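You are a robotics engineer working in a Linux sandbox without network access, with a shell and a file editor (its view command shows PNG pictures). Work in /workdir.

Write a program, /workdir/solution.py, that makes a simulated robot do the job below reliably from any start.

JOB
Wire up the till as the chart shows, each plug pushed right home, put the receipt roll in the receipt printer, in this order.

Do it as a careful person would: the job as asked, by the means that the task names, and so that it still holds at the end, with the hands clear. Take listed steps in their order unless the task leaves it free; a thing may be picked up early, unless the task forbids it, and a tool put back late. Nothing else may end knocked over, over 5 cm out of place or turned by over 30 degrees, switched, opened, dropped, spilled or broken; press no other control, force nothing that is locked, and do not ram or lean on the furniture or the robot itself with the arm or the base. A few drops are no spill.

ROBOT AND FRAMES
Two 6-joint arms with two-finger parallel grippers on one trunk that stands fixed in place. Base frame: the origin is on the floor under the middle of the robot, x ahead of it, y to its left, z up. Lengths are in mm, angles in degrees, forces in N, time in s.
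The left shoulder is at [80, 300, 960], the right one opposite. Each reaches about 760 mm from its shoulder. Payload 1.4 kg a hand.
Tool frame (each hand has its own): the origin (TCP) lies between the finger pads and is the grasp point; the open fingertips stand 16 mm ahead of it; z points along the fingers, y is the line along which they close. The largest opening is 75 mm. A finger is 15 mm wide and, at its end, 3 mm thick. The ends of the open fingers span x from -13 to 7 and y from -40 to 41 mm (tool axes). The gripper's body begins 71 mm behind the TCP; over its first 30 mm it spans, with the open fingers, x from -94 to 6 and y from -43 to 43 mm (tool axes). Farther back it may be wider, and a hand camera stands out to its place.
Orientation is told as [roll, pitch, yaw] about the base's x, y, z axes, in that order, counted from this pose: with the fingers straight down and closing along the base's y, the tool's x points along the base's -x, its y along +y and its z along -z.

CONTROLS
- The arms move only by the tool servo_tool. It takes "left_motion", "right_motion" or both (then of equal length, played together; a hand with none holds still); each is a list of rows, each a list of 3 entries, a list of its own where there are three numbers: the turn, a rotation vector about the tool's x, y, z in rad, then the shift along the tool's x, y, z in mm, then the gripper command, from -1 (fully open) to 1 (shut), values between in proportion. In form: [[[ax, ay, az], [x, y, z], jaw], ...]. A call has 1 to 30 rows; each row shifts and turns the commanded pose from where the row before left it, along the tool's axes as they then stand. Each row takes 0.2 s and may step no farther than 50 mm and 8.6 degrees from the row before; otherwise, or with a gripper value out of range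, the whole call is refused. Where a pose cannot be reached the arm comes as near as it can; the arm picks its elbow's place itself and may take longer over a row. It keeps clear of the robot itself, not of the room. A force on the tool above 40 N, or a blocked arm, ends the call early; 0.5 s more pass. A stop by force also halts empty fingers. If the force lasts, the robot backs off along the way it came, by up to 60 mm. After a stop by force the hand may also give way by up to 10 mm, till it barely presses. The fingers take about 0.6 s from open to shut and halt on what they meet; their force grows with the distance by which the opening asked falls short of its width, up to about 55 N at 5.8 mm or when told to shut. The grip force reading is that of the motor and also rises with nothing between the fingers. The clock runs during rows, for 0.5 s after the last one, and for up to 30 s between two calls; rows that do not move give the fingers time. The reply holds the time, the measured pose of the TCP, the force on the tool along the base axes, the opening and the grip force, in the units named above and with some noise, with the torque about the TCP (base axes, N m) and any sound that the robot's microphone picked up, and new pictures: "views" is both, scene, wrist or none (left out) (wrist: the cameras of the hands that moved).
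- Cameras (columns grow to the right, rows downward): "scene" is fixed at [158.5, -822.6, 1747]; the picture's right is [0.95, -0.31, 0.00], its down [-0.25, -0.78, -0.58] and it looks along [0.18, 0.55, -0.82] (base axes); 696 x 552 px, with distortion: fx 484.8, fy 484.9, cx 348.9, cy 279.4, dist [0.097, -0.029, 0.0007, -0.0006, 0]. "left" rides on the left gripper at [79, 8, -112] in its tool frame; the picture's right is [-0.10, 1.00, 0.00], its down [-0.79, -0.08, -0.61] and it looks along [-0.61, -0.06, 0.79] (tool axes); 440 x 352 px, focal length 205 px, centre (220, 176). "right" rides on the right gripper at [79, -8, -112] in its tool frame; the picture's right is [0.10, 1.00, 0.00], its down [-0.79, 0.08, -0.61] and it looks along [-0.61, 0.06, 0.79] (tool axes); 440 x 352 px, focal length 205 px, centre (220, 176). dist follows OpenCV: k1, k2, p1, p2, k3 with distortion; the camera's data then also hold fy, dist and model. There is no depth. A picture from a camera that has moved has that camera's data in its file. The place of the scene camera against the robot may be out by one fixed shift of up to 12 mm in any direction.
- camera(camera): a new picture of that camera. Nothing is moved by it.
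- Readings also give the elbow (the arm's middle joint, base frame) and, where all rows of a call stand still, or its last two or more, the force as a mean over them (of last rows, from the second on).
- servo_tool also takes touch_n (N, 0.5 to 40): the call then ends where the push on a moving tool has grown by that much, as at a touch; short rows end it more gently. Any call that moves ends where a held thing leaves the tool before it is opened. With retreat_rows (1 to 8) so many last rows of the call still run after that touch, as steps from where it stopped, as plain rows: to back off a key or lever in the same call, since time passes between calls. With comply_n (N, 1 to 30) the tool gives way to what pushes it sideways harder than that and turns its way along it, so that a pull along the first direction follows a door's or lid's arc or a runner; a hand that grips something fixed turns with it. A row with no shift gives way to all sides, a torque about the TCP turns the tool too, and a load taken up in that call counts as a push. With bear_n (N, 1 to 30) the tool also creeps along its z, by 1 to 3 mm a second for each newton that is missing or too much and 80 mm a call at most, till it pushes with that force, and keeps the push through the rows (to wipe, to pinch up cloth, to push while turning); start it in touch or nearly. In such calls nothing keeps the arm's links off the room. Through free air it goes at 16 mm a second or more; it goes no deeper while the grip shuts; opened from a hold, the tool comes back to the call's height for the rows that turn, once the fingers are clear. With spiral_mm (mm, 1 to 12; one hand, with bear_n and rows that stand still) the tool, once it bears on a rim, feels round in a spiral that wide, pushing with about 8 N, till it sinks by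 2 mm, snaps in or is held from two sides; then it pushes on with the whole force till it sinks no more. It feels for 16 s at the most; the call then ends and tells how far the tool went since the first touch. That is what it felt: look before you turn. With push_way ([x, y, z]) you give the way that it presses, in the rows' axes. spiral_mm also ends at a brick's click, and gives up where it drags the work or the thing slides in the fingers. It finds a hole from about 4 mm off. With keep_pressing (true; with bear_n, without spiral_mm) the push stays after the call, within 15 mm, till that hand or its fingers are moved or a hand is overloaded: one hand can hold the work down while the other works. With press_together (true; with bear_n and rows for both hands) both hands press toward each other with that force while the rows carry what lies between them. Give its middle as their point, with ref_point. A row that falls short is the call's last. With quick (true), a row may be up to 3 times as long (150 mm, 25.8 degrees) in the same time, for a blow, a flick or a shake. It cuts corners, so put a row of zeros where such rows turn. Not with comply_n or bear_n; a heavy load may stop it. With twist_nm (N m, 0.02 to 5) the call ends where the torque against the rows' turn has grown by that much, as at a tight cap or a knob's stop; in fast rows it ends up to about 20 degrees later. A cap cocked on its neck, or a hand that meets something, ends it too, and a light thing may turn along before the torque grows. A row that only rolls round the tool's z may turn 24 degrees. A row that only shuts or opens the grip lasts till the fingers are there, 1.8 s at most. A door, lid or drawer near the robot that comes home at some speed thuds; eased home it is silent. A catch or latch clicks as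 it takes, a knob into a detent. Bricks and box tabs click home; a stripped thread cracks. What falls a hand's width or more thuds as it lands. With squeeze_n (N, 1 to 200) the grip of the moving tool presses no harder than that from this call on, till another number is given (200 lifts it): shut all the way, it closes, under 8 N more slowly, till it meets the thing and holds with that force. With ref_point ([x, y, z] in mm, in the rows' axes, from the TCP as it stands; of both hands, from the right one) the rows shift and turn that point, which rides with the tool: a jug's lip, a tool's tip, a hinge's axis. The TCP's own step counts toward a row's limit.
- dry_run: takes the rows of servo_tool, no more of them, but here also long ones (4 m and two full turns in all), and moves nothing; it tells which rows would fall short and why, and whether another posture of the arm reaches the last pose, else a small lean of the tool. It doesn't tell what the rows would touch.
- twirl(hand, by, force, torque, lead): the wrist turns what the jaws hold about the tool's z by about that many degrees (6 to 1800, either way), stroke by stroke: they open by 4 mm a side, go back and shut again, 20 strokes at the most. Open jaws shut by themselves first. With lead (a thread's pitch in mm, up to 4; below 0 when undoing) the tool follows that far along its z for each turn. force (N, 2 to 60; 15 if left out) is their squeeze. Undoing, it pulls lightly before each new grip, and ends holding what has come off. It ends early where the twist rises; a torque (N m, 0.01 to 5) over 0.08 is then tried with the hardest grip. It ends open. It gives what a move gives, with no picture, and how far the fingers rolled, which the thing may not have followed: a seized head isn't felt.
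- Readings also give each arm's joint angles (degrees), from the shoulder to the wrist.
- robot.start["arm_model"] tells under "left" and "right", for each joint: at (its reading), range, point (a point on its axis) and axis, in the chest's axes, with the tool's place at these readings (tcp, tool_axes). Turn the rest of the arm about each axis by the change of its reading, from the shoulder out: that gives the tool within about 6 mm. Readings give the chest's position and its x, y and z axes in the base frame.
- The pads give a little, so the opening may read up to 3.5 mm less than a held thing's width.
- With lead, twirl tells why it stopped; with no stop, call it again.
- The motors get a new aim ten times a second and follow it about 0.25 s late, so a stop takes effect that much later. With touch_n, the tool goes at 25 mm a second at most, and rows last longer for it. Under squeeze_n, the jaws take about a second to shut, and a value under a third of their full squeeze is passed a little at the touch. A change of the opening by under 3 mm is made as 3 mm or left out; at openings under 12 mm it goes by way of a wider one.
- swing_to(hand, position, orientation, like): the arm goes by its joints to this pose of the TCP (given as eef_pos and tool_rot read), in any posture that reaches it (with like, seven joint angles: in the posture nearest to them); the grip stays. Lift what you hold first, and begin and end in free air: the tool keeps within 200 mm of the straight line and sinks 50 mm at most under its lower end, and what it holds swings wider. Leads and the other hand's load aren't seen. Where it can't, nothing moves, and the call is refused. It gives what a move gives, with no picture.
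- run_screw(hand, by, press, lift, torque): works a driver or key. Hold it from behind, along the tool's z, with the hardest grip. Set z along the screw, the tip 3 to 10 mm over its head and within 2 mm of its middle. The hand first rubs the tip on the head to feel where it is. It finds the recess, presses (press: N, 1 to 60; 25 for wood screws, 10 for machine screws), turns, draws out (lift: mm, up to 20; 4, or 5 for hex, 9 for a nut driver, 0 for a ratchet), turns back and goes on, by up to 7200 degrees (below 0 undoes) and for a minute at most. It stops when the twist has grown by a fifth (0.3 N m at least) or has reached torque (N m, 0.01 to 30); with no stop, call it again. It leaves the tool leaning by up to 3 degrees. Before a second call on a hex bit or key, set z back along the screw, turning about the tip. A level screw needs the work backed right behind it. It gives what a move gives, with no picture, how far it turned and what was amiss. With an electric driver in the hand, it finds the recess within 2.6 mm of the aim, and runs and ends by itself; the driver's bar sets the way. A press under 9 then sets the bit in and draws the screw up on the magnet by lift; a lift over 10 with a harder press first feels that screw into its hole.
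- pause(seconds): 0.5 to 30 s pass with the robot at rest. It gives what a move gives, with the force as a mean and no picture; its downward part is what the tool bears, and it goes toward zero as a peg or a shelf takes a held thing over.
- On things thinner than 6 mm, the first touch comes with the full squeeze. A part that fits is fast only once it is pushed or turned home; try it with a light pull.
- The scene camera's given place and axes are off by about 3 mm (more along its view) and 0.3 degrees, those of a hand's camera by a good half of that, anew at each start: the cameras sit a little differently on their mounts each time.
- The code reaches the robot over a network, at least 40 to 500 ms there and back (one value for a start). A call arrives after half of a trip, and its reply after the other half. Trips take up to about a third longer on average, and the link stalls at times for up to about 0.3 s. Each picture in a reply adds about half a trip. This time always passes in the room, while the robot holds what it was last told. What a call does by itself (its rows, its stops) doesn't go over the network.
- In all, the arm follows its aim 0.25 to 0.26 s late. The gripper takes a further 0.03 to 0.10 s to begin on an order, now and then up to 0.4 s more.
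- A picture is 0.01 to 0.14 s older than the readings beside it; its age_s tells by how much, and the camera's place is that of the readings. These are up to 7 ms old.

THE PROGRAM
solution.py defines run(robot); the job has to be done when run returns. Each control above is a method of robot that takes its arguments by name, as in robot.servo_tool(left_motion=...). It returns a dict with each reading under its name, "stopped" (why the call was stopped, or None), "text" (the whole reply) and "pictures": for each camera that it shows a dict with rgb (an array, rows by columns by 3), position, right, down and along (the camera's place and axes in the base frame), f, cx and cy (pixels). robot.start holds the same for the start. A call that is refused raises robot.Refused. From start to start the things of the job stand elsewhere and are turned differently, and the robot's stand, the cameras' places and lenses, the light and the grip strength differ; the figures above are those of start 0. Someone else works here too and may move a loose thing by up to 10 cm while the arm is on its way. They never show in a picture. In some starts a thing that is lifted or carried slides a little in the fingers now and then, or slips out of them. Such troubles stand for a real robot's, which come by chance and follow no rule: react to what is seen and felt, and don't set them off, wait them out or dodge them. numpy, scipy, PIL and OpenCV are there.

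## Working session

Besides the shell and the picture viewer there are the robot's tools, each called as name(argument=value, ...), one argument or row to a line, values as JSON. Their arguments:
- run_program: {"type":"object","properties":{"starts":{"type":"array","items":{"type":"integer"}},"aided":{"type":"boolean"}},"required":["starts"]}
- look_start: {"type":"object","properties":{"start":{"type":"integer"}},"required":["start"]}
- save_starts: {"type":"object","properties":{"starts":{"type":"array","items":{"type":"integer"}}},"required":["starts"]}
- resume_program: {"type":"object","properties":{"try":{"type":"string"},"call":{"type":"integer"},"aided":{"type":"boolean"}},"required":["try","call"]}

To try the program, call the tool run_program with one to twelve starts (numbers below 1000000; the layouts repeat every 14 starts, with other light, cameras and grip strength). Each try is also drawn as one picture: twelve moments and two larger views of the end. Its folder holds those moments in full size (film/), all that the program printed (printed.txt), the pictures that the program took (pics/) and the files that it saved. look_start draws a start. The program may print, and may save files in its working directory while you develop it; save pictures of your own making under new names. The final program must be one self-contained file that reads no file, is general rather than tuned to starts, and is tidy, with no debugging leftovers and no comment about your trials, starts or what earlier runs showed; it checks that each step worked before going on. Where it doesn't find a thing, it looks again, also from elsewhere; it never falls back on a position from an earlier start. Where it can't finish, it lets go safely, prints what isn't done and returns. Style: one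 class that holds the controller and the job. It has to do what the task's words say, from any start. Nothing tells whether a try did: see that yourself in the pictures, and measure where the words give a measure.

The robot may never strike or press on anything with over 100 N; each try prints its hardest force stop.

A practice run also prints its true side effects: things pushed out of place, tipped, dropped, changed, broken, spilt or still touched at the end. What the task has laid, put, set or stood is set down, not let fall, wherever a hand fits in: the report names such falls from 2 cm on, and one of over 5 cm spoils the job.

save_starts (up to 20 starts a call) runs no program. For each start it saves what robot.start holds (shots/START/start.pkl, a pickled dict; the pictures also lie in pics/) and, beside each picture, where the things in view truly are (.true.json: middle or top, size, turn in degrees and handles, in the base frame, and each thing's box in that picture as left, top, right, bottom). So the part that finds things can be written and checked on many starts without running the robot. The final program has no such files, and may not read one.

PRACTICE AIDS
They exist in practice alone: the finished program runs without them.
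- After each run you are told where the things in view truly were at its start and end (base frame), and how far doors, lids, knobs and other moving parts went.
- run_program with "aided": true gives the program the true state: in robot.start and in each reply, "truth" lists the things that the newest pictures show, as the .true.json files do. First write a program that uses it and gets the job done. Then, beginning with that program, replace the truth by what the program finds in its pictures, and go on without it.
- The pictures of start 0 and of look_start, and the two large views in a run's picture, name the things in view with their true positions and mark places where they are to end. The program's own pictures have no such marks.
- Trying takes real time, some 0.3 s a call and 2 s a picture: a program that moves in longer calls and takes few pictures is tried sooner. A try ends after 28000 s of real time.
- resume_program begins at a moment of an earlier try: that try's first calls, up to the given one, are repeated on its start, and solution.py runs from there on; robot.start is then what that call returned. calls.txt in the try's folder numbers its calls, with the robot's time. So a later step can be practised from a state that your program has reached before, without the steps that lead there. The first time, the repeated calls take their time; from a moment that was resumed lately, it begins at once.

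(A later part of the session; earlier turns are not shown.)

```bash
cd /workdir && cat src/e_core.py
```

```text
# ---------------------------------------------------------------- the robot and its job

JOINTS = [0, 1, 3, 4, 5, 6]  # the readings that belong to real joints
SLACK = np.array([0.3, 1.05, 0.9, 0.85, 0.7, 0.68])  # degrees a joint trails its aim, through friction
STIFFNESS = np.array([80.0, 80.0, 80.0, 10.0, 10.0, 10.0])  # N m per rad
STILL = 4  # rows that let an arm come to rest
AHEAD, DOWN = np.array([1.0, 0, 0]), np.array([0, 0, -1.0])

# The order keeps each low socket free of hanging leads until it has its plug.
ORDER = ["receipt printer", "cash drawer", "till PRINTER", "power supply", "till POWER",
         "till DRAWER", "scanner", "card reader", "till CARDS", "till SCANNER"]
PATIENCE = 10  # setbacks at one step before it is given up

# How the hand is turned against a thing, how much wider the fingers stand than it, and where on it they land.
Grip = namedtuple("Grip", "tilt lean skew room slide lift")


class Setback(Exception):
    """A step did not work."""


def tool_reading(reply, name):
    return frame(reply[name + "_eef_pos"], euler(*reply[name + "_tool_rot"]) @ FINGERS_DOWN)


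class TillJob:
    def __init__(self, robot):
        self.robot, self.reply, self.in_doubt = robot, robot.start, False
        self.arms = [self.make_arm(name, first) for name, first in (("left", 6), ("right", 21))]
        self.take(robot.start)
        for arm in self.arms:
            arm.aim = arm.rest = arm.joints
        self.rough = self.till = np.eye(4)  # the till in the base frame: first guess and best estimate
        self.errors, self.fixes, self.fit = np.zeros(len(ERROR_SPREAD)), [], None
        self.plugs, self.roll = [], None
        self.setbacks, self.dice = Counter(), np.random.default_rng(0)
        self.litter = {colour: np.zeros(TABLE_GRID.shape[:2], np.float32) for colour in PAINT}

    def make_arm(self, name, first):
        start = self.robot.start
        model, chest = start["arm_model"][name], np.array(start["chest position"])
        axes, limits = np.array(model["axis"])[JOINTS], np.array(model["range"])[JOINTS].T
        arm = SimpleNamespace(
            name=name, side=1 if name == "left" else -1, axes=axes / np.linalg.norm(axes, axis=1)[:, None],
            points=np.array(model["point"])[JOINTS] + chest, zero=np.array(model["at"])[JOINTS],
            limits=limits, tool=frame(model["tcp"] + chest, Rotation.from_matrix(np.transpose(model["tool_axes"])).as_matrix()),
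            joints=np.array(start[name + "_joint angles"])[JOINTS],
            errors=slice(first, first + 15), travel=0.0, opening=FULL_OPENING, width=FULL_OPENING, held=None,
            table=np.array([-0.2, 0.15]), ready=False, parked=False)
        arm.mount = inverse(tool_reading(start, name)) @ make_view(start["pictures"][name]).pose
        return arm

    # ------------------------------------------------------------ where the hands truly are

    def model(self, arm, joints, drift=0):
        """The hand's and its camera's pose, and how the camera's changes with the errors and the joints."""
        offsets, stand, mount = np.split(self.errors[arm.errors], [6, 9])
        tool, jacobian = forward(arm, joints + offsets + drift)
        hand = inverse(self.till) @ shifted(tool, stand)
        camera = hand @ nudged(arm.mount, mount)

        def at_camera(axes, pivot):
            change = np.kron(np.eye(2), axes)
            change[:3, 3:] = np.radians(np.cross(axes.T, camera[:3, 3] - pivot)).T
            return change

        by_joints = at_camera(self.till[:3, :3].T, hand[:3, 3]) @ jacobian
        by_errors = np.zeros((6, len(self.errors)))
        by_errors[:, :6] = -at_camera(self.till[:3, :3].T, 0)
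        by_errors[:, arm.errors] = np.hstack([by_joints, -by_errors[:, :3], np.kron(np.eye(2), hand[:3, :3])])
        return hand, camera, by_errors, by_joints

    def likeness(self, arm, joints, travel):
        """Covariance of the joints' leftover error in this posture with that at each fix."""
        apart = np.linalg.norm([fix.joints - joints for fix in self.fixes], axis=1)
        since = np.abs([fix.travel - travel for fix in self.fixes])
        return ([fix.arm is arm for fix in self.fixes]
                * (DRIFT ** 2 * np.exp(-(apart / 50) ** 2 / 2) + PLAY ** 2 * np.exp(-since / 15)))

    def calibrate(self):
        """Fit the till's place and the arms' errors to all camera poses measured so far."""
        self.fixes = self.fixes[-120:]
        likeness = np.kron([self.likeness(fix.arm, fix.joints, fix.travel) for fix in self.fixes], np.ones((6, 6)))
        for _ in range(3 if len(self.fixes) < 12 else 1):
            _, cameras, by_errors, by_joints = zip(*(self.model(fix.arm, fix.joints) for fix in self.fixes))
            misses = np.concatenate([difference(fix.pose, camera) for fix, camera in zip(self.fixes, cameras)])
            by_errors, by_joints = np.vstack(by_errors), np.vstack(by_joints)
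            trust = np.linalg.inv((by_errors * ERROR_SPREAD ** 2) @ by_errors.T + likeness * (by_joints @ by_joints.T)
                                  + block_diag(*(fix.noise for fix in self.fixes)))
            weights = trust @ (misses + by_errors @ self.errors)
            self.errors = ERROR_SPREAD ** 2 * (weights @ by_errors)
            self.till = nudged(self.rough, self.errors[:6])
        self.fit = SimpleNamespace(by_errors=by_errors, by_joints=by_joints, trust=trust, weights=weights)

    def drift(self, arm, joints):
        if not self.fixes:
            return np.zeros(6)
        travel = arm.travel + np.linalg.norm(joints - arm.joints)
        return np.repeat(self.likeness(arm, joints, travel), 6) * self.fit.weights @ self.fit.by_joints

    def hand(self, arm, joints=None):
        joints = arm.joints if joints is None else joints
        return self.model(arm, joints, self.drift(arm, joints))[0]

    def joints_for(self, arm, pose, near=None):
        """The joint readings at which the hand is truly at this pose, or None if it is out of reach."""
        offsets, stand, _ = np.split(self.errors[arm.errors], [6, 9])
        goal = shifted(self.till @ pose, -stand)
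        if near is None:
            wrist = carry(goal, [-43, 0, -240]) - arm.points[0]
            near = np.array([-arm.side * np.degrees(np.arctan2(wrist[1], wrist[0])), 25, 90, 30, 90, 0]) - offsets
        joints, miss = solve_joints(arm, goal, near + offsets)
        return None if miss > 0.5 else joints - offsets - self.drift(arm, joints - offsets)

    def look(self, arm):
        """Take a picture with a hand's camera; the sockets in it improve the calibration."""
        self.drive(arm, [], still=1, views="wrist")
        view = make_view(self.reply["pictures"][arm.name])
        view.hand, view.pose, by_errors, by_joints = self.model(arm, arm.joints, self.drift(arm, arm.joints))
        view.table, plug_held = arm.table, arm.held is not None and arm.held is not self.roll
        if plug_held:
            self.sight_held(view, arm.held)
        self.mask_gripper(view, arm, arm.held if plug_held else None)
        unmarked = view.free.copy()
        for plug in self.plugs:
            pose = view.pose @ plug.in_camera if plug is arm.held else plug.pose
            if carry(inverse(view.pose), pose[:3, 3])[2] > 60:
                for part in plug_parts(plug.kind):
                    cover(view.free, project(view, carry(pose, part)), 1 if plug is arm.held else 2)
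        covariance = ((by_errors * ERROR_SPREAD ** 2) @ by_errors.T + (DRIFT ** 2 + PLAY ** 2) * by_joints @ by_joints.T
                      + spread(0.3, 0.3, 0.3, 0.1, 0.1, 0.1))
        if self.fixes:
            shared = ((by_errors * ERROR_SPREAD ** 2) @ self.fit.by_errors.T
                      + by_joints @ self.fit.by_joints.T * np.repeat(self.likeness(arm, arm.joints, arm.travel), 6))
            covariance -= shared @ self.fit.trust @ shared.T
        view.marks, pose, noise = track(view, covariance)
        if view.marks:
            self.fixes.append(SimpleNamespace(arm=arm, joints=arm.joints, travel=arm.travel, pose=pose, noise=noise))
            self.calibrate()
            view.hand, view.pose, _, _ = self.model(arm, arm.joints, self.drift(arm, arm.joints))
        view.free, view.mount = unmarked, inverse(view.hand) @ view.pose
        hue = table_hue(view)
        view.table = arm.table = arm.table if hue is None else hue
        return view

    @staticmethod
    def sight_held(view, plug):
        """Measure how a plug sits in the fingers."""
        view.free[GRIPPER_ROW:] = 0
        firm, slid = (fit_outline(view, view.pose @ plug.gripped, plug.kind, covariance, (6, 3, 2, 1.5))
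                      for covariance in (spread(0.5, 3, 2, 0.4, 0.4, 0.4), spread(3, 3, 4, 0.5, 5, 0.5)))
        pose, plug.share, _ = slid if slid.share > firm.share + 0.15 else firm
        plug.in_camera = inverse(view.pose) @ pose

    @staticmethod
    def mask_gripper(view, arm, plug=None):
        """Mask the fingers; a plug between them tells more closely where they are."""
        view.free[GRIPPER_ROW:] = 0
        middle, margin = ((arm.mount @ plug.in_camera)[1, 3], 2) if plug else (0, 5)
        for finger in finger_corners(arm.width):
            cover(view.free, project(view, finger + [0, middle, 0], arm.mount), margin)

    def in_hand(self, arm):
        """The pose of the held thing in the tool frame."""
        return nudged(arm.mount, self.errors[arm.errors][9:]) @ arm.held.in_camera

    # ------------------------------------------------------------ moving

    def take(self, reply):
        """Note the readings of a reply."""
        self.reply = reply
        self.in_doubt |= "heard: pop" in reply["text"]
        for arm in self.arms:
            rounded = np.array(reply[arm.name + "_joint angles"])[JOINTS]
            joints = solve_joints(arm, tool_reading(reply, arm.name), rounded, 0)[0]
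            arm.travel += max(0.0, np.linalg.norm(joints - arm.joints) - 0.15)
            arm.joints, arm.width = joints, reply[arm.name + "_width"]

    def drive(self, arm, aims, still=STILL, **options):
        """Lead the joints' aims through these values; False if the robot stopped on the way."""
        jaw, rows, aims = 1 - 2 * arm.opening / FULL_OPENING, [], list(aims) or [arm.aim]
        pose = forward(arm, arm.aim)[0]
        for aim in aims + aims[-1:] * (still - 1):
            for step in between(pose, forward(arm, aim)[0], 45, 8):
                move, pose = inverse(pose) @ step, step
                rows.append([turn_vector(move[:3, :3]).tolist(), move[:3, 3].tolist(), jaw])
        arm.aim = aims[-1]
        for first in range(0, len(rows), 30):
            self.take(self.robot.servo_tool(**{arm.name + "_motion": rows[first:first + 30]}, **options))
            if self.reply["stopped"] or "commanded pose" in self.reply["text"]:
                arm.aim = arm.joints
                break
        if arm.held and arm.width < arm.held.width - 4:
            raise Setback(f"the {arm.held.kind} slipped out of the fingers")
        return arm.aim is aims[-1]

    def follow(self, arm, poses, pace=30.0):
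        """Move the hand through these poses at pace mm a row, leading each joint by its slack.

        Where a joint lands short, its aim is taken to lie a little short too."""
        pose, joints, lead, aims = self.hand(arm), arm.joints, np.clip(arm.aim - arm.joints, -SLACK, SLACK), []
        for goal in poses:
            for pose in between(pose, goal, pace, pace / 5):
                following = self.joints_for(arm, pose, joints)
                if following is None or np.abs(following - joints).max() > 30:
                    raise Setback("a pose is out of reach")
                change, joints = following - joints, following
                lead = np.where(abs(change) > 0.03, np.sign(change) * SLACK, lead)
                aims.append(joints + lead)
        if not self.drive(arm, aims):
            raise Setback(f"the arm was stopped ({self.reply['stopped']})")
        arm.aim = arm.aim - 0.3 * np.clip(joints - arm.joints, -2, 2) * (abs(change) > 0.2)

    def joint_step(self, arm, joints, step):
        """The change of the joints that nudges the hand by a small step."""
        jacobian = forward(arm, joints)[1]
        step = np.kron(np.eye(2), self.till[:3, :3]) @ step
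        return np.linalg.solve(jacobian.T @ jacobian + 1e-3 * np.eye(6), jacobian.T @ step)

    def give(self, arm, joints, way):
        """How far each joint's aim has to lead for a push of 1 N along way."""
        return np.degrees(self.till[:3, :3] @ way @ np.degrees(forward(arm, joints)[1][:3]) / 1000 / STIFFNESS)

    def stance(self, arm, goal, way):
        """The joints at a goal, and their change for each mm along way."""
        joints = self.joints_for(arm, goal, arm.joints)
        if joints is None:
            raise Setback("a pose is out of reach")
        return joints, self.joint_step(arm, joints, np.r_[way, 0, 0, 0])

    def settle(self, arm, goal, way, within, tries, beyond=0.0, force=0.0):
        """Run up to a pose along way, again and again, until the hand lands within so many mm of it.

        Every joint arrives from the same side each time. With beyond, the run is aimed so much farther,
        to end in touch, and then leans on with the force; only the miss across the way counts."""
        for _ in range(tries):
            joints, advance = self.stance(arm, shifted(goal, way * beyond), way)
            lead, back = np.copysign(SLACK, advance), np.copysign(np.maximum(abs(advance) * (7 + 1.5 * beyond), 0.2), advance)
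            aims = [joints - back - 1.3 * lead] * 2 + [joints - back + 0.3 * lead]
            aims += [joints + lead - back * share for share in (0.75, 0.5, 0.25, 0, 0)]
            aims += [aims[-1] + share * force * self.give(arm, joints, way) for share in (0.5, 1) if force]
            if not self.drive(arm, aims):
                raise Setback(f"the arm was stopped ({self.reply['stopped']})")
            miss = difference(goal, self.hand(arm))
            if beyond:
                miss = np.r_[miss[:3] - way * (miss[:3] @ way), 0, 0, 0]
            arm.aim = arm.aim - 0.5 * np.clip(self.joint_step(arm, joints, miss), -2, 2)
            if np.linalg.norm(miss) < within:
                return

    def press(self, arm, goal, way, force):
        """Push toward a pose with a pulse of force along way, keeping the soft wrist straight."""
        joints, advance = self.stance(arm, goal, way)
        ramp = np.r_[min(2.5, force / 4):force:4.5]
        forces = np.r_[ramp, force, force, force, ramp[::-1]]
        self.drive(arm, joints + np.copysign(SLACK, advance) + np.outer(forces, self.give(arm, joints, way)))

    def set_jaws(self, arm, opening, **options):
        arm.opening = opening
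        self.drive(arm, [], still=6, **options)

    # ------------------------------------------------------------ finding a way

    def obstacles(self, arm):
        """Boxes round what this arm's hand has to keep clear of."""
        boxes = [box[:2] for box in DEVICES.values()] + BACKGROUND
        boxes += [SOCKETS[plug.socket][1] + np.array([(-42, -9, -7), (0, 9, 7)]) for plug in self.plugs if plug.socket]
        other = self.arms[arm is self.arms[0]]
        bodies = [(carry(self.hand(other, other.rest), hand_balls(20)[:, :3]), 40)]
        if self.roll and self.roll is not arm.held:
            bodies.append((carry(self.roll.pose, shape_of("roll")[0]), 1))
        return np.array(boxes + [(points.min(0) - margin, points.max(0) + margin) for points, margin in bodies])

    def clearances(self, arm, poses, opening, load=np.zeros((0, 3)), boxes=None):
        """The distance of the hand and its load from the obstacles, at each of these poses."""
        balls = np.vstack([hand_balls(opening), np.c_[load, np.zeros(len(load))]])
        boxes = self.obstacles(arm) if boxes is None else boxes
        return np.array([(box_distance(carry(pose, balls[:, :3])[:, None], boxes[:, 0], boxes[:, 1]) - balls[:, 3:]).min()
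                         for pose in poses])

    def reaches(self, arm, poses, joints=None):
        """Whether the arm can pass through these poses without a jump of its joints."""
        for pose in poses:
            before, joints = joints, self.joints_for(arm, pose, joints)
            if joints is None or (before is not None and np.abs(joints - before).max() > 30):
                return False
        return True

    def travel(self, arm, goal, height=150.0, pull=(0, 0, 0)):
        """Take the hand to a pose by a short free way that crosses at this height or more.

        pull shifts the top of the first rise, so that a lead in the hand stays slack."""
        start, opening, load = self.hand(arm), max(arm.width, arm.opening), np.zeros((0, 3))
        if arm.held:
            shape = shape_of("roll")[0] if arm.held is self.roll else np.vstack(plug_parts(arm.held.kind))
            load = carry(self.in_hand(arm), shape)
        ends = self.clearances(arm, [start, goal], opening, load)
        ways = []
        for level, back, share, upright in product(height + np.array([0, 45, 90]), (1000, -70, -130), (1, 0), (0, 1)):
            if share == 0 and not np.any(pull):
                continue
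            up, over = (shifted(pose, [min(0, back - pose[0, 3]), 0, max(0, level - pose[2, 3])])
                        for pose in (shifted(start, np.multiply(pull, share)), goal))
            middle = (up[:3, 3] + over[:3, 3]) / 2
            stops = [start, up] + [frame(middle, hand_axes(self.bearing(arm, middle), 25))] * upright + [over, goal]
            way = [pose for a, b in zip(stops, stops[1:]) for pose in between(a, b, 30, 6)]
            ways.append((len(way) + 10 * (1 - share), way))
        boxes, rated = self.obstacles(arm), []
        for length, way in sorted(ways, key=lambda item: item[0]):
            if rated and length > min(rated)[0]:
                break
            apart = np.linalg.norm([[pose[:3, 3] - end[:3, 3] for end in (start, goal)] for pose in way], axis=2)
            wanted = np.minimum((ends - 2 + 0.1 * apart).min(1), 18)
            lack = (wanted - self.clearances(arm, way, opening, load, boxes)).max()
            if lack < 10 and self.reaches(arm, way, arm.joints):
                rated.append((length + 4 * max(lack, 0), len(rated), way))
        if not rated:
            raise Setback("there is no free way")
        arm.parked = False
        self.follow(arm, min(rated)[2])

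    def bearing(self, arm, point):
        """The direction of a point from the arm's shoulder."""
        way = point - carry(inverse(self.till), arm.points[0])
        return np.degrees(np.arctan2(way[1], way[0]))

    def park(self, arm):
        """Draw an arm back to its own side."""
        for out in (460, 380, 320, 260):
            pose = inverse(self.till) @ frame((280, arm.side * out, TABLE_HEIGHT + 200), FINGERS_DOWN)
            joints = self.joints_for(arm, pose)
            if not arm.parked and joints is not None and self.clearances(arm, [pose], 20)[0] > 20:
                self.travel(arm, pose, 170)
                arm.parked, arm.rest = True, joints

    def turn_to(self, arm):
        """Make room for this arm to work."""
        self.park(self.arms[arm is self.arms[0]])
```

```bash
cd /workdir && cat src/f_job.py; cat dev/dbg.py; cat dev/brief.sh dev/ins.sh dev/fake.py dev/common.py dev/t3.py
```

```text
    # ------------------------------------------------------------ finding the things

    def find_till(self):
        """Place the till roughly from whole pictures, then exactly from its sockets."""
        pictures = self.robot.start["pictures"]
        for _ in range(3):
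            views = [make_view(pictures[name]) for name in ("left", "right", "scene")]
            for view, arm in zip(views, self.arms):
                self.mask_gripper(view, arm)
            for place in rough_places(views)[:2]:
                self.rough = self.till = place
                for arm in self.arms:
                    self.lock_on(arm)
                if self.fixes:
                    return
            pictures = {name: self.robot.camera(camera=name)["pictures"][name] for name in pictures}
        raise Setback("the till was not found")

    def lock_on(self, arm):
        """Look at the sockets from several sides, to learn how this arm truly stands to them."""
        middle = np.clip(0.6 * self.hand(arm)[1, 3] - 20, -200, 60)
        arm.opening, seen = 3, 0
        for x, aside, z, yaw, tilt in ((-130, 0, 175, 0, 30), (-100, -40, 115, -25, 40), (-100, 40, 115, 25, 40),
                                       (-190, 0, 175, 0, 40), (-170, -100, 175, 15, 45), (-230, -60, 150, -10, 50)):
            pose = frame((x, middle + aside, z), hand_axes(yaw, tilt))
            if seen < 3 and (seen or z > 140) and self.reaches(arm, [pose]):
                try:
                    self.travel(arm, pose, z)
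                    seen += self.look(arm).marks > 1
                except Setback:
                    continue
        arm.ready, arm.rest = seen > 1, arm.joints
        if self.fixes:
            self.park(arm)

    def arms_for(self, *points):
        """The arms that can work, each with the cost of using it at these points, the best first."""
        costs = [(sum(abs(carry(self.till, point)[1] - arm.points[0][1]) for point in points) / 60 + 2 * arm.parked, arm)
                 for arm in self.arms if arm.ready]
        return sorted(costs, key=lambda item: item[0])

    def look_at(self, point, yaw=0.0):
        """Look down on a point of the table and note what lies there."""
        for (tilt, ahead), (_, arm) in product(((0, 15), (20, 70), (40, 170)), self.arms_for(point)):
            for way in (yaw, self.bearing(arm, point)):
                place = np.r_[point[:2], 165] - euler(yaw=way)[:, 0] * ahead
                pose = frame(np.minimum(place, [-110, 400, 165]), hand_axes(way, tilt))
                if self.clearances(arm, [pose], 3)[0] > 20 and self.reaches(arm, [pose]):
                    self.turn_to(arm)
                    arm.opening = 3
                    self.travel(arm, pose)
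                    return self.note_table(self.look(arm))

    def note_table(self, view):
        """Bring the list of loose plugs, the roll's place and the map of litter up to date."""
        found = spot_roll(view)
        if found and (self.roll is None or found[0] > 0.6):
            self.roll = SimpleNamespace(kind="roll", pose=found[1])
        plugged = [plug for plug in self.plugs if plug.socket]
        covered = [carry(plug.pose, plug_parts(plug.kind)[0] * [1.5, 1, 1]) for plug in plugged]
        if self.roll:
            covered.append(carry(self.roll.pose, shape_of("roll")[0] * 1.15))
        shown, paints, found = read_table(view, covered)
        loose = [SimpleNamespace(kind=colour, pose=pose, socket=None, share=share, fresh=True)
                 for share, colour, pose in found]
        for plug in self.plugs:
            around = carry(plug.pose, lattice([-20, 0, 20], [-12, 12], [0])[:, :, 0])
            if not (plug.socket or sample(shown.astype(np.float32), grid_cells(around)).min() > 0.5):
                plug.share *= 0.9
                loose.append(plug)
        self.plugs = plugged
        for plug in sorted(loose, key=lambda plug: -plug.share):
            alike = [other for other in self.plugs if other.kind == plug.kind]
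            if len(alike) < 2 and all(other.socket or distance(other.pose, plug.pose) > 25 for other in alike):
                self.plugs.append(plug)
        for colour, paint in paints.items():
            self.litter[colour][shown] = paint[shown]

    def search(self, found):
        """Look over the table from one place after another until found() holds."""
        for x, y, yaw in ((-130, 280, 0), (-130, -20, 0), (-130, -280, 0), (-130, -500, 0), (-90, 400, -20),
                          (-190, 130, 20), (-70, 130, -20), (-190, -380, -20), (-70, -150, 20), (-60, -570, 25)):
            if found():
                break
            self.look_at(np.array([x, y, 0.0]), yaw)
        return found()

    # ------------------------------------------------------------ choosing how to take a plug

    def litter_at(self, plug, pose, xs, ys):
        """How much of these points round a plug's pose is covered by other leads."""
        cells = grid_cells(carry(pose, lattice(xs, ys, [0])[:, :, 0]))
        return np.max([sample(paint, cells) for colour, paint in self.litter.items() if colour != plug.kind], 0).mean()

    def grips(self, plug, pose, arm, options):
        """Those of the options (cost, grip) that this arm can use on a plug at this pose, the best first."""
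        width, boxes, rated = PLUG[plug.kind][1], self.obstacles(arm), []
        for cost, grip in options:
            beside = np.linspace(width / 2 + 2, (width + grip.room) / 2 + 5, 6)
            litter = self.litter_at(plug, pose, grip.slide + np.r_[-6:13:3], np.r_[-beside, beside])
            luck = 4 * self.dice.random() * min(self.setbacks[plug.kind], 3)
            rated.append((cost + luck + litter * (30 if grip.lift > 3 else 100), grip))
        for cost, grip in sorted(rated):
            hand = grip_pose(plug.kind, pose, grip)
            way = [hand, shifted(hand, [0, 0, 35]), self.hover(hand)]
            if self.clearances(arm, way, width + grip.room, boxes=boxes).min() > 4 and self.reaches(arm, way):
                yield cost, grip

    @staticmethod
    def hover(hand):
        """The pose from which the hand comes down to a grip: above it, and off the devices' faces."""
        return shifted(hand, [-np.clip(hand[0, 3] + 60, 0, 25), 0, 95])

    def can_seat(self, arm, socket, in_hand):
        """Whether this arm can push a plug home that it holds like this."""
        colour = SOCKETS[socket][0]
        way = [seated(socket, depth) @ inverse(in_hand) for depth in (PLUG[colour][4], -40)]
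        joints = self.joints_for(arm, way[0])
        if joints is None or not self.reaches(arm, way, joints):
            return False
        pushing = joints + 24 * self.give(arm, joints)
        return (((arm.limits[0] < pushing) & (pushing < arm.limits[1])).all()
                and self.clearances(arm, way, PLUG[colour][1]).min() > 4)

    def plan_grip(self, plug, pose, socket):
        """The best (cost, arm, grip) to take a plug at this pose straight to a socket, or None."""
        plans = []
        for arm_cost, arm in self.arms_for(pose[:3, 3], SOCKETS[socket][1]):
            held = {tilt: inverse(grip_pose(plug.kind, pose, Grip(tilt, 0, 0, 0, 0, 0))) @ pose for tilt in (47, 41, 34)}
            tilts = [tilt for tilt in held if self.can_seat(arm, socket, held[tilt])]
            options = [((47 - grip.tilt) / 3 + abs(grip.lean) / 2 + abs(grip.skew) / 4 + (22 - grip.room) / 5
                        + abs(grip.slide) / 2 + grip.lift, grip)
                       for grip in map(Grip._make, product(tilts, (0, 9, -9), (0, 12, -12), (22, 12), (0, -4), (0, 4.5)))]
            if not plans or arm_cost < plans[0][0]:
                plans += [(arm_cost + cost, arm, grip) for cost, grip in islice(self.grips(plug, pose, arm, options), 1)]
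        return min(plans, key=lambda plan: plan[0], default=None)

    def anchor(self, plug):
        """Where a plug's lead is fast, if its other end is in a socket."""
        return next((carry(other.pose, (-27, 0, 0)) for other in self.plugs if other.kind == plug.kind and other.socket), None)

    def free_places(self, plug, pose):
        """Poses on the open table, near this one, to which a plug's lead lets it go, the best first."""
        rated, anchor = [], self.anchor(plug)
        for x, aside, turning in product(np.r_[-80:-181:-25], np.r_[-150:151:30], np.r_[-120:121:30]):
            place = frame((x, pose[1, 3] + aside, PLUG[plug.kind][2] / 2), euler(yaw=heading(pose) + turning))
            if anchor is None or np.linalg.norm(carry(place, (-27, 0, 0)) - anchor) < LEAD_LENGTH - 25:
                litter = self.litter_at(plug, place, np.r_[-24:31:6], np.r_[-24:25:4])
                rated.append((distance(place, pose) / 10 + abs(turning) / 8 + 150 * litter, place))
        return [place for _, place in sorted(rated, key=lambda item: item[0])]

    def plan_shift(self, plug, socket):
        """How to move a plug that lies awkwardly to where it can be taken for a socket: (arm, grip, place)."""
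        options = [(abs(grip.tilt - 20) / 10 + abs(grip.lean) / 3 + abs((grip.skew + 90) % 180 - 90) / 5
                    + (22 - grip.room) / 5 + grip.lift / 2, grip)
                   for grip in map(Grip._make, product((35, 20, 0), (0, 10, -10, 18, -18, 26, -26),
                                                       (0, 20, -20, 180, 160, 200), (22, 12), (0,), (0, 4.5)))]
        ways = [(arm_cost + cost, arm, grip) for arm_cost, arm in self.arms_for(plug.pose[:3, 3])
                for cost, grip in islice(self.grips(plug, plug.pose, arm, options), 12)]
        for place in self.free_places(plug, plug.pose)[:250] if ways else []:
            for _, arm, grip in sorted(ways, key=lambda way: way[0]):
                square = grip._replace(lean=0, skew=180 * round(grip.skew / 180))
                if next(self.grips(plug, place, arm, [(0, square)]), None):
                    plan = self.plan_grip(plug, place, socket)
                    if plan and not (plan[2].lean or plan[2].skew):
                        return arm, grip, place
                    break
        raise Setback(f"a {plug.kind} plug lies out of reach")

    # ------------------------------------------------------------ taking and laying down

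    def pick(self, arm, thing, grip):
        """Close in on a thing, looking as the hand comes nearer, and grip it."""
        width = PLUG[thing.kind][1]
        self.turn_to(arm)
        arm.opening = width + grip.room
        self.travel(arm, self.hover(grip_pose(thing.kind, thing.pose, grip)), 130)
        for above, spread in ((25, (4, 4, 1, 1, 1, 6)), (15, (1.2, 3, 1.5, 0.7, 0.7, 3))):
            view = self.look(arm)
            pose, share = fit_outline(view, thing.pose, thing.kind, spread, (7, 4, 2.5, 1.5))
            if share < 0.45 or distance(pose, thing.pose) > 12:
                thing.fresh = False
                raise Setback(f"a {thing.kind} plug is not where it was")
            thing.pose = pose
            goal = shifted(grip_pose(thing.kind, pose, grip), [0, 0, above])
            self.follow(arm, [goal], 15)
            self.settle(arm, goal, grip.room / 8, 5)
        for above, tries in ((4, 3), (0, 0)):
            goal = shifted(grip_pose(thing.kind, thing.pose, grip), [0, 0, above])
            self.follow(arm, [goal], 6)
            self.settle(arm, goal, 1.8, tries)
        self.set_jaws(arm, 0)
        if abs(arm.width - (width - 1)) > 1.3:
            raise Setback(f"the fingers missed a {thing.kind} plug")
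        held = inverse(self.hand(arm)) @ thing.pose
        ahead = held[:3, 0] * [1, 0, 1] / np.hypot(held[0, 0], held[2, 0])
        across = np.array([0, np.sign(held[1, 1]), 0])
        held = frame(held[:3, 3] * [1, 0, 1], np.column_stack([ahead, across, np.cross(ahead, across)]))
        thing.gripped = thing.in_camera = inverse(nudged(arm.mount, self.errors[arm.errors][9:])) @ held
        arm.held, thing.width = thing, arm.width
        for plug in self.plugs:
            plug.fresh = False

    def slack_pull(self, arm):
        """The shift toward its other end that keeps the held plug's lead slack as it is lifted."""
        anchor = self.anchor(arm.held)
        way = np.zeros(3) if anchor is None else (anchor - self.hand(arm)[:3, 3]) * [1, 1, 0]
        return way * max(0, 1 - 0.77 * LEAD_LENGTH / max(np.linalg.norm(way), 1))

    def lay_down(self, arm, place):
        plug, in_hand = arm.held, self.in_hand(arm)
        hand = place @ inverse(in_hand)
        hand = shifted(hand, [0, 0, max(0, -carry(hand, finger_corners(plug.width))[..., 2].min())])
        self.travel(arm, shifted(hand, [0, 0, 25]), 60, self.slack_pull(arm))
        self.follow(arm, [shifted(hand, [0, 0, -1])], 8)
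        self.let_go(arm, (0, 0, 60))

    def let_go(self, arm, away):
        """Open the fingers a little and draw the hand away by this shift."""
        thing, width = arm.held, arm.width
        if thing:
            thing.pose, arm.held = self.hand(arm) @ self.in_hand(arm), None
        self.set_jaws(arm, min(FULL_OPENING, max(arm.opening, width + 14)))
        self.follow(arm, [shifted(self.hand(arm), away)], 12)

    # ------------------------------------------------------------ plugging in

    def nose(self, arm, socket):
        """Where the held plug's nose is from a socket's mouth."""
        length, _, _, _, nose = PLUG[arm.held.kind]
        return carry(self.hand(arm) @ self.in_hand(arm), (length / 2 + nose, 0, 0)) - SOCKETS[socket][1]

    def plug_in(self, arm, socket):
        """Carry the held plug to a socket, push it home and let go."""
        plug = arm.held

        def at(depth, offset=(0, 0)):
            return seated(socket, depth, offset) @ inverse(self.in_hand(arm))

        self.look(arm)
        self.travel(arm, at(-40, (0, -3)), max(at(0)[2, 3] + 20, 95), self.slack_pull(arm))
        self.look(arm)
        for offset in ((0, 0), (0, 0), (1.2, -1), (-1.2, 1), (-1.2, -1), (1.2, 1)):
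            self.follow(arm, [at(-11, (0, -7))], 10)
            self.settle(arm, at(-11, (0, -7)), 2.5, 3)
            self.look(arm)
            self.follow(arm, [at(-5, offset)], 6)
            self.settle(arm, at(-5, offset), 1, 5, (0.4, 1, 1, 0.6, 0.6, 0.6))
            self.look(arm)
            self.settle(arm, at(-4, offset), 0.6, 14, (0.3, 1, 1, 0.5, 0.5, 0.5))
            if self.push_home(arm, socket, lambda depth: at(depth, offset)):
                self.relax(arm)
                plug.socket = socket
                self.let_go(arm, (-25, 0, 50))
                plug.pose = seated(socket, PLUG[plug.kind][4] - 1)
                return
            for force in (-1.5, -4, -7, -11, -15):
                if self.nose(arm, socket)[0] > -4:
                    self.press(arm, at(min(self.nose(arm, socket)[0] - 5, -2)), force)
        raise Setback(f"a {plug.kind} plug did not go into the {socket} socket")

    def push_home(self, arm, socket, at):
        """Push with growing force until the plug snaps in; False if it stands on the socket's rim."""
        nose = PLUG[arm.held.kind][4]
        self.press(arm, at(0), 1.5)
        for force in (8, 15, 20, 24, 28, 28):
            self.press(arm, at(self.nose(arm, socket)[0] + 2.5), force)
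            depth, *aside = self.nose(arm, socket)
            if "heard: snap" in self.reply["text"]:
                return True
            if np.hypot(*aside) > 4.5 or (force >= 20 and depth < 2):
                return False
        return False

    def next_plug(self):
        """The (plug, socket, plan) that is best done next. The low sockets come first, as leads will hang before them."""
        taken, choices = [plug.socket for plug in self.plugs], []
        for socket, (colour, place, _) in SOCKETS.items():
            if socket not in taken and self.setbacks[socket] < 8:
                cost = 60 * socket.startswith("till") + 12 * self.setbacks[socket]
                loose = [plug for plug in self.plugs if plug.kind == colour and not plug.socket]
                for plug in loose or [None]:
                    drag = sum(max(0, np.linalg.norm(other.pose[:3, 3] - place) - 250) for other in loose if other is not plug)
                    choices.append((cost + (drag / 8 if plug else 30), plug, socket))
        best = (np.inf, None, None, None)
        for cost, plug, socket in sorted(choices, key=lambda choice: choice[0]):
            if cost < best[0]:
                plan = plug and self.plan_grip(plug, plug.pose, socket)
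                best = min(best, (cost + (plan[0] if plan else 35), plug, socket, plan), key=lambda choice: choice[0])
        return best[1:]

    def wire_up(self):
        self.search(lambda: len(self.plugs) == len(SOCKETS))
        while True:
            plug, socket, plan = self.next_plug()
            if socket is None:
                return
            try:
                self.work_on(plug, socket, plan)
            except Setback as setback:
                self.setbacks.update([socket, SOCKETS[socket][0]])
                self.recover(setback)

    def work_on(self, plug, socket, plan):
        """Take the next step toward having a plug in this socket."""
        colour = SOCKETS[socket][0]
        if plug is None:
            if not self.search(lambda: any(plug.kind == colour and not plug.socket for plug in self.plugs)):
                raise Setback(f"a {colour} plug was not found")
        elif not plug.fresh:
            plug.fresh = True
            self.look_at(plug.pose[:3, 3])
        elif plan:
            self.pick(plan[1], plug, plan[2])
            self.plug_in(plan[1], socket)
        else:
            self.setbacks[socket] += 0.5
            arm, grip, place = self.plan_shift(plug, socket)
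            self.pick(arm, plug, grip)
            self.lay_down(arm, place)

    def recover(self, setback):
        """After a setback, leave both hands empty and off the table."""
        for arm in self.arms:
            if arm.held and arm.width < arm.held.width - 4:
                arm.held.pose[:2, 3], arm.held = self.hand(arm)[:2, 3], None
            if arm.held:
                pose = self.hand(arm) @ self.in_hand(arm)
                self.lay_down(arm, self.free_places(arm.held, pose)[0])
            elif self.hand(arm)[2, 3] < 60:
                self.let_go(arm, (0, 0, 60))

    def run(self):
        self.find_till()
        self.wire_up()
        for arm in self.arms:
            self.park(arm)


def run(robot):
    TillJob(robot).run()

# ======================================================== development only
import pickle as _pk, time as _time, traceback as _tb
np.set_printoptions(precision=1,suppress=True,linewidth=220)
_LOG=[]; _F=open('dbg.txt','a',buffering=1); _N=[0]
def _s(a):
    if isinstance(a,(float,np.floating)): return '%.2f'%a
    if isinstance(a,np.ndarray): return '['+' '.join('%.1f'%x for x in a.ravel())+']'
    return str(a)
def say(*a): print('%4d'%_N[0],*map(_s,a),file=_F)
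class Rec:
    def __init__(s,robot): s._r=robot; s.start=robot.start; s.Refused=robot.Refused; _LOG.append(('start',{},robot.start))
    def __getattr__(s,n):
        def f(**k):
            r=getattr(s._r,n)(**k); _N[0]+=1; _LOG.append((n,k,{a:b for a,b in r.items() if a!='pictures'}))
            extra=[l for l in r['text'].split('\n') if not l.startswith(('left_','right_','chest','time','stops so far','picture','{','left joints','right joints'))]
            if extra and n!='camera': say('!!',extra)
            return r
        return f
def pose6(T): return np.r_[T[:3,3],Rotation.from_matrix(T[:3,:3]).as_euler('xyz',degrees=True)].round(1)
def hand6(T): return pose6(T@frame(axes=FINGERS_DOWN))
def p3(T): return '(%.0f %.0f %.0f / %.0f)'%(*T[:3,3],heading(T))
def dump(): _pk.dump(_LOG,open('log.pkl','wb'))
def wrap(name,before=None,after=None):
    old=getattr(TillJob,name)
    def f(self,*a,**k):
        x=before(self,*a,**k) if before else None; r=old(self,*a,**k)
        if after: after(self,r,x,*a,**k)
        return r
    setattr(TillJob,name,f)
def _after_look(self,v,before,arm,*a,**k):
    h=arm.held
    say('  look',arm.name[0],'marks',v.marks,hand6(v.hand),'corr',difference(v.hand,before)[:3],*(('held',getattr(h,'share',0.),pose6(frame(axes=hand_axes(0,47))@self.in_hand(arm))) if h else ()))
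    _LOG.append(('view',dict(arm=arm.name,n=_N[0],pose=v.pose,hand=v.hand,mount=v.mount,marks=v.marks,joints=arm.joints,width=arm.width,travel=arm.travel,till=self.till,nominal=arm.mount,table=v.table,
        fix=(self.fixes[-1].pose,self.fixes[-1].noise) if v.marks else None,held=h and (h.kind,h.in_camera,h.gripped),plugs=[(p.kind,p.pose,p.socket) for p in self.plugs],roll=self.roll and self.roll.pose),self.reply))
wrap('look',lambda s,arm,*a,**k:s.hand(arm),_after_look)
wrap('drive',lambda s,arm,*a,**k:(arm.joints,arm.aim),lambda s,r,x,arm,aims,*a,**k:_LOG.append(('drive',dict(n=_N[0],arm=arm.name,q0=x[0],a0=x[1],q=arm.joints,a=arm.aim,rows=len(aims),slack=arm.slack.copy()),None)))
wrap('note_table',None,lambda s,*a:say('  table',*['%s%s%.1f%s'%(p.kind[0],p3(p.pose),p.share,'' if p.fresh else '?') for p in s.plugs if not p.socket],'roll',s.roll and p3(s.roll.pose)))
wrap('work_on',lambda s,plug,socket,plan:say('WORK',socket,plug and (p3(plug.pose),plug.fresh),plan and (round(float(plan[0]),1),plan[1].name,tuple(plan[2]))))
wrap('plan_shift',None,lambda s,r,*a:say('SHIFT',r[0].name,tuple(r[1]),p3(r[2])))
wrap('recover',lambda s,why:say('SETBACK',why,[a.width for a in s.arms]))
wrap('pick',None,lambda s,r,x,arm,thing,grip:say('  picked',p3(thing.pose),'w',arm.width,'prior',pose6(frame(axes=hand_axes(0,47))@s.in_hand(arm))))
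_sock=[None]
wrap('push_home',lambda s,arm,socket,at:(_sock.__setitem__(0,socket),say('  aligned',s.nose(arm,socket))),lambda s,r,x,arm,socket,at:say('HOME' if r else 'MISSED',socket))
wrap('press',None,lambda s,r,x,arm,goal,force:say('  press',force,s.nose(arm,_sock[0])) if arm.held and _sock[0] else 0)
def run(robot):
    j=TillJob(Rec(robot)); t=_time.time()
    try: (experiment if 'experiment' in globals() else TillJob.run)(j)
    except BaseException: say(_tb.format_exc()); raise
    finally: say('END',j.reply['time'],'real %.0f'%(_time.time()-t),'cpu %.0f'%_time.process_time(),dict(j.setbacks)); dump()
#!/bin/bash
# brief.sh run : one line per step
grep -v -E '^ *[0-9]+   (look|table|press)' /workdir/runs/$1/dbg.txt | grep -v 'False) \|heard: snap' | sed -E 's/ +/ /g' | awk '/WORK|END/{printf "\n"} {printf "%s |", $0}' | sed -E 's/\| [0-9]+ (aligned|HOME|MISSED)/| \1/g; s/prior \[[^]]*\]//g' | cut -c1-${2:-330}; echo
#!/bin/bash
# ins.sh run : one line per insertion attempt
awk '/aligned/{printf "\n%s %s %s %s |",$1,$3,$4,$5} /press [0-9]/{printf " %d:%s %s %s",$3,$4,$5,$6} /blocked/{printf " BLK"} /passed its limit/{printf " F40"} /heard/{match($0,/heard: [a-z, ]*/); printf " <%s>",substr($0,RSTART+7,RLENGTH-7)} /HOME|MISSED/{printf " %s %s %s",$2,$3,$4}' /workdir/runs/$1/dbg.txt | sed -E 's/\.[0-9]\]/&/g' | cut -c1-${2:-220}; echo
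"planning check without the simulator: true plug poses, nominal arms"
from t3 import *; import sys
def job(i):
    s=load(i); j=TillJob(SimpleNamespace(start=s)); j.rough=j.till=true_station(i)
    j.plugs=[SimpleNamespace(kind=c,pose=p,socket=None,share=1,fresh=True) for c,p in tplugs(i)]
    j.roll=SimpleNamespace(kind='roll',pose=frame((-45.8,325.3,29)))
    def follow(arm,poses,pace=30):
        for p in poses: arm.joints=j.joints_for(arm,p,arm.joints)
    j.follow=follow
    for a in j.arms: a.ready=True; a.opening=a.width=3; j.park(a)
    return j
if __name__=='__main__':
  for i in range(14):
    j=job(i); t=time.time(); out=[]
    for p in j.plugs:
        for so in SOCKETS:
            if SOCKETS[so][0]==p.kind:
                pl=j.plan_grip(p,p.pose,so)
                if not pl:
                    try: r=j.plan_shift(p,so); out.append('   %s %s %s -> %s %s %s'%(so,p.pose[:2,3].round(),round(heading(p.pose)),r[0].name,tuple(r[1]),(*r[2][:2,3].round().tolist(),round(heading(r[2])))))
                    except Setback as e: out.append('   FAIL %s %s %s'%(so,p.pose[:2,3].round(),round(heading(p.pose))))
    print(i,len(j.plugs),[(a.parked,j.hand(a)[:2,3].round()) for a in j.arms],round(time.time()-t,1)); print('\n'.join(out))
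import cv2, numpy as np, pickle, json
from scipy.spatial.transform import Rotation as Rot
def load(i): return pickle.load(open(f'/workdir/shots/{i}/start.pkl','rb'))
def proj(p,P):
    P=np.asarray(P,float); d=P-p['position']
    z=d@p['along']; x=d@p['right']/z; y=d@p['down']/z
    if 'dist' in p:
        k1,k2,p1,p2,k3=p['dist'][:5]; r=x*x+y*y; g=1+k1*r+k2*r*r+k3*r**3
        x,y=x*g+2*p1*x*y+p2*(r+2*x*x), y*g+p1*(r+2*y*y)+2*p2*x*y
    return np.stack([p['cx']+p['f']*x,p['cy']+p.get('fy',p['f'])*y],-1)
def ortho(p,z,xr=(200,900),yr=(-750,700),s=1.0):
    X,Y=np.meshgrid(np.arange(xr[1],xr[0],-s),np.arange(yr[1],yr[0],-s),indexing='ij')
    uv=proj(p,np.stack([X,Y,np.full_like(X,z)],-1).astype(float)).astype(np.float32)
    return cv2.remap(p['rgb'],uv[...,0],uv[...,1],cv2.INTER_CUBIC)
def save(n,im): cv2.imwrite(f'/workdir/pics/{n}.png',np.ascontiguousarray(im[...,::-1]) if im.ndim==3 else im)
def grid(ims,n):
    ims=list(ims)
    while len(ims)%n: ims.append(np.zeros_like(ims[0]))
    return np.vstack([np.hstack(ims[i:i+n]) for i in range(0,len(ims),n)])
def truth(i):
    T={}
    for c in ['scene','left','right']:
        for t in json.load(open(f'/workdir/shots/{i}/pics/000_{c}.true.json'))['things']: T[(t['name'],tuple(t['centre']))]=t
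    return list(T.values())
def station(i):
    "pose of frame with roll at (-50,+325)"
    t=[t for t in truth(i%14) if t['name']=='receipt roll'][0]
    R=Rot.from_euler('z',t['yaw'],degrees=True).as_matrix()
    return np.array([*t['centre'][:2],740.])-R@[-50,325,0],R
def sortho(p,st,z,xr=(-300,450),yr=(-650,500),s=1.0):
    X,Y=np.meshgrid(np.arange(xr[1],xr[0],-s),np.arange(yr[1],yr[0],-s),indexing='ij')
    uv=proj(p,np.stack([X,Y,np.full_like(X,z)],-1).astype(float)@st[1].T+st[0]).astype(np.float32)
    return cv2.remap(p['rgb'],uv[...,0],uv[...,1],cv2.INTER_CUBIC)
def face(p,st,x=0,yr=(-430,290),zr=(-10,150),s=0.5):
    Z,Y=np.meshgrid(np.arange(zr[1],zr[0],-s),np.arange(yr[1],yr[0],-s),indexing='ij')
    uv=proj(p,np.stack([np.full_like(Y,x),Y,Z],-1).astype(float)@st[1].T+st[0]).astype(np.float32)
    return cv2.remap(p['rgb'],uv[...,0],uv[...,1],cv2.INTER_CUBIC)
def loadrun(name):
    return pickle.load(open(f'/workdir/runs/{name}/log.pkl','rb'))
def true_station(i):
    o,S=station(i); T=np.eye(4); T[:3,:3]=S; T[:3,3]=o+S@[-4.2,0,0]; return T
np.set_printoptions(precision=2,suppress=True,linewidth=200)
def views(name):
    "logged views: dict n -> (info, picture)"
    L=loadrun(name); out={}; last=None
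    for nm,k,r in L:
        if nm=='camera': last=r['pictures'][k['camera']]
        if nm=='view': out[k['n']]=(k,r['pictures'].get(k['arm'],last))
    return out
def crop(im,box=(150,100,290,200),z=3,gain=1.0,text=None):
    c=cv2.resize(np.clip(im[box[1]:box[3],box[0]:box[2]]*gain,0,255).astype(np.uint8),None,fx=z,fy=z,interpolation=cv2.INTER_CUBIC)
    if text is not None: cv2.putText(c,str(text),(3,14),0,.5,(255,255,0),1)
    return c
from t1 import *
def tplugs(i,things=None):
    T=inverse(true_station(i)); out=[]
    for t in things or truth(i%14):
        if t['name'].endswith('plug'):
            c=t['name'].split()[0]; p=T@frame(t['centre'],euler(yaw=t['yaw']+90))@frame((-(PLUG[c][4]-12)/2,0,0)); out.append((c,p))
    return out
if __name__=='__main__':
  ims=[]; RR=[]; st=[]; tt=0
  for i in range(34):
    s=load(i); T=true_station(i); tp=tplugs(i)
    for h in('left','right'):
        v=hview(s,h); v.pose=inverse(T)@v.pose; track(v,np.diag([8]*3+[3]*3)**2); t=time.time()
        v.table=table_hue(v)
        if v.table is None: continue
        X=read_table(v); shown=X.shown; F=X.plugs; RR.append((round(X.roll[0],2),*X.roll[1][:3,3].round(),round((heading(X.roll[1])+90)%180-90),round(X.roll[1][2,1]),i)) if X.roll else print(i,h,'no roll') if h=='left' else 0; tt+=time.time()-t; im=v.image.astype(np.uint8).copy(); bad=[]; hit=set()
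        for sh,c,p in F:
            d,k=min((np.linalg.norm((p-q)[:2,3]),k) for k,(cc,q) in enumerate(tp) if cc==c); e=difference(p,tp[k][1])
            if d>35 or abs(e[5])>12: bad.append(('false',c,round(sh,2),p[:2,3].round(),e[[0,1,5]].round()))
            else: st.append(sh)
            hit.add(k); u=project(v,carry(p,np.array([[0,0,0],[30,0,0.]]))).astype(int); cv2.arrowedLine(im,tuple(u[0]),tuple(u[1]),(255,0,255),1)
        for k,(c,q) in enumerate(tp):
            if k not in hit and sample(shown.astype(np.float32),grid_cells(carry(q,lattice([-35,0,35],[-22,0,22],[0])[:,:,0]))).min()>.9: bad.append(('miss',c,q[:2,3].round()))
        if bad: print(i,h,*bad); ims.append(im[:236])
  print(len(st),np.percentile(st,[5,25,50]),tt/68); save('z',grid(ims[:12],3))
  print(np.array(RR))
```

View /workdir/start0/pics/000_scene.png

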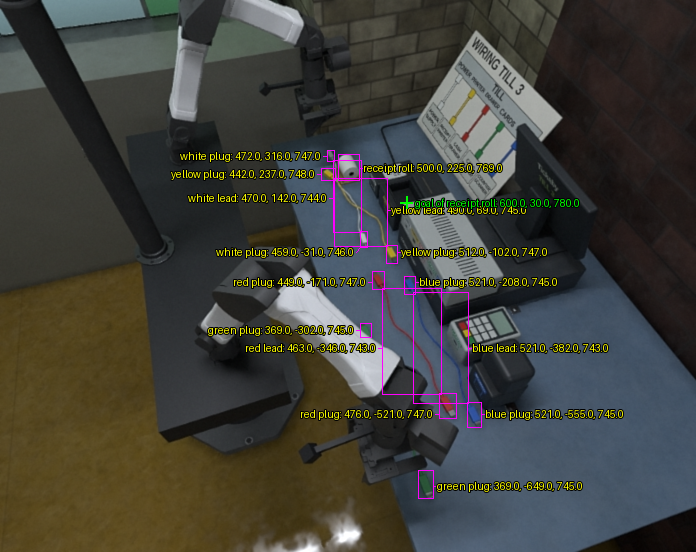

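```bash
cd /workdir && cat dev/lay.py dev/t1.py dev/exp.py dev/tcpx.py dev/show.py; ls runs; ls runs/013* | head; nproc
```

```text
import sys; sys.path.insert(0,'/workdir/dev')
from main import *
from common import truth,true_station,save,grid
from t3 import tplugs
S=0.42
def px(p): return (int((460-p[1])*S),int((60-p[0])*S))
def draw(i,things=None,label=None):
    im=np.full((int(320*S),int(1130*S),3),(120,135,150),np.uint8); T=inverse(true_station(i))
    for lo,hi,sh in DEVICES.values(): cv2.rectangle(im,px(lo),px(hi),sh,-1)
    for n,(c,p,_) in SOCKETS.items(): cv2.circle(im,px(p+[25*(p[2]>60)+8,0,0]),3,PAINT[c],-1)
    cv2.rectangle(im,px((-22,354)),px((-69,297)),(255,255,255),-1)
    tp=tplugs(i,things)
    for t in things or truth(i%14):
        if t['name'].endswith('lead'):
            c=t['name'].split()[0]; P=carry(T,t['corners']); cv2.polylines(im,[np.int32([px(p) for p in P])],True,PAINT[c],1)
    for c,p in tp:
        cv2.fillConvexPoly(im,np.int32([px(q) for q in carry(p,[(-15,-8,0),(15,-8,0),(28,0,0),(15,8,0),(-15,8,0)])]),PAINT[c])
    cv2.putText(im,str(i if label is None else label),(3,14),0,.5,(0,0,0),1); im[-1]=0; im[:,-1]=0
    return im
if __name__=='__main__': save('lay',grid([draw(i) for i in range(14)],3))
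from common import *; from main import *; import time
def hview(r,h):
    v=make_view(r['pictures'][h]); tool=frame(r[h+'_eef_pos'],euler(*r[h+'_tool_rot'])@FINGERS_DOWN)
    v.free[GRIPPER_ROW:]=0
    for s in(1,-1): cover(v.free,project(v,carry(tool,(FINGER+[0,r[h+'_width']/2,0])*[1,s,1])),5)
    return v
if __name__=='__main__':
  for i in range(34):
    s=load(i); t=time.time(); V=[make_view(s['pictures']['scene']),hview(s,'left'),hview(s,'right')]
    P=rough_places(V); T=true_station(i); t=time.time()-t; out=[]
    for v in V[1:]:
        v.pose=p0=inverse(P[0])@v.pose; n,m,C=track(v,np.diag([20]*3+[4]*3)**2); out+=[n,difference(v.pose,p0).round(0)] if n else [0]
    print(i,difference(P[0],T)[[0,1,5]].round(),round(t,1),*out)
def experiment(j):
    j.find_till()
    arm=j.arms[1]; j.turn_to(arm); arm.opening=15
    goal=frame(SOCKETS['cash drawer'][1]+[-75,0,9],hand_axes(0,47))
    j.travel(arm,shifted(goal,[-20,0,0]),130); j.look(arm)
    q=j.joints_for(arm,goal,arm.joints)
    adv=np.linalg.solve(forward(arm,q)[1],np.r_[j.till[:3,0],0,0,0]); sg=np.where(adv>0,1,-1); lead=sg*SLACK
    def rep(tag): say(tag,np.round((arm.joints-q)*100),difference(j.hand(arm),goal)[:3])
    back=sg*np.maximum(abs(adv)*7,0.2)
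    for n in (3,14):
        for it in range(5):
            j.drive(arm,[q-back-sg*SLACK*1.2]*2+[q-back+lead*0.3]+[q+lead-back*(1-(i+1)/n) for i in range(n)],still=4); rep('A%d'%n)
        for it in range(2): j.drive(arm,[],still=4); rep(' still')
    for it in range(8):
        j.drive(arm,[arm.aim+sg*0.1],still=4); rep('step')
    for per in (1,2):
      for it in range(5):
        N=24//per
        j.drive(arm,[q+SLACK*(1.8-1.3*i/N)*(-1)**i for i in range(N) for _ in range(per)]+[q],still=3); rep('dither%d'%per)
import sys,re; sys.path.insert(0,'/workdir/dev')
from main import *
from common import loadrun,true_station
from t3 import tplugs
np.set_printoptions(precision=1,suppress=True,linewidth=200)
run=sys.argv[1]; st=int(run.split('start')[1]); L=loadrun(run)
ends={int(l.split()[0]):' '.join(l.split()[1:]) for l in open(f'/workdir/runs/{run}/dbg.txt') if re.search('HOME|MISSED',l)}
n=0; last=None
def h6(T): return np.r_[T[:3,3],Rotation.from_matrix((T@frame(axes=FINGERS_DOWN))[:3,:3]).as_euler('xyz',degrees=True)]
for nm,k,r in L:
    if nm=='view': last=(k,r)
    elif nm not in('start','drive'):
        n+=1
        if n in ends:
            k0,r0=last; a=k0['arm']
            H=k0['hand']@inverse(tool_reading(r0,a))@tool_reading(r,a)
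            s=''
            if 'truth' in r0:
                tp=[p for c,p in tplugs(st,r0['truth']) if c==k0['held'][0]]
                if tp:
                    p=min(tp,key=lambda p:distance(p,k0['hand'])); s='true plug-hand %s est %s'%(p[:3,3]-k0['hand'][:3,3],(k0['pose']@k0['held'][1])[:3,3]-k0['hand'][:3,3])
            print(n,ends[n].ljust(24),h6(H),s)
import sys; sys.path.insert(0,'/workdir/dev')
from common import *
run=sys.argv[1]; ns=[int(a) for a in sys.argv[2].split(',')]
z=float(sys.argv[3]) if len(sys.argv)>3 else 1
box=tuple(int(a) for a in sys.argv[4].split(',')) if len(sys.argv)>4 else (0,0,440,352)
V=views(run); ks=sorted(V)
ims=[]
for n in ns:
    k=min(ks,key=lambda a:abs(a-n)); ims.append(crop(V[k][1]['rgb'],box,z,1.2,k))
save('show',grid(ims,max(1,int(1400//ims[0].shape[1]))if len(ims)>1 else 1))
002_start9
003_start2
004_start2
004_start4
004_start8
005_start2
006_start2
008_start8
009_start8
010_start8
011_start3
011_start8
012_start3
012_start8
013_start3
calls.txt
dbg.txt
film
film.png
log.pkl
pics
printed.txt
solution.py
2
```

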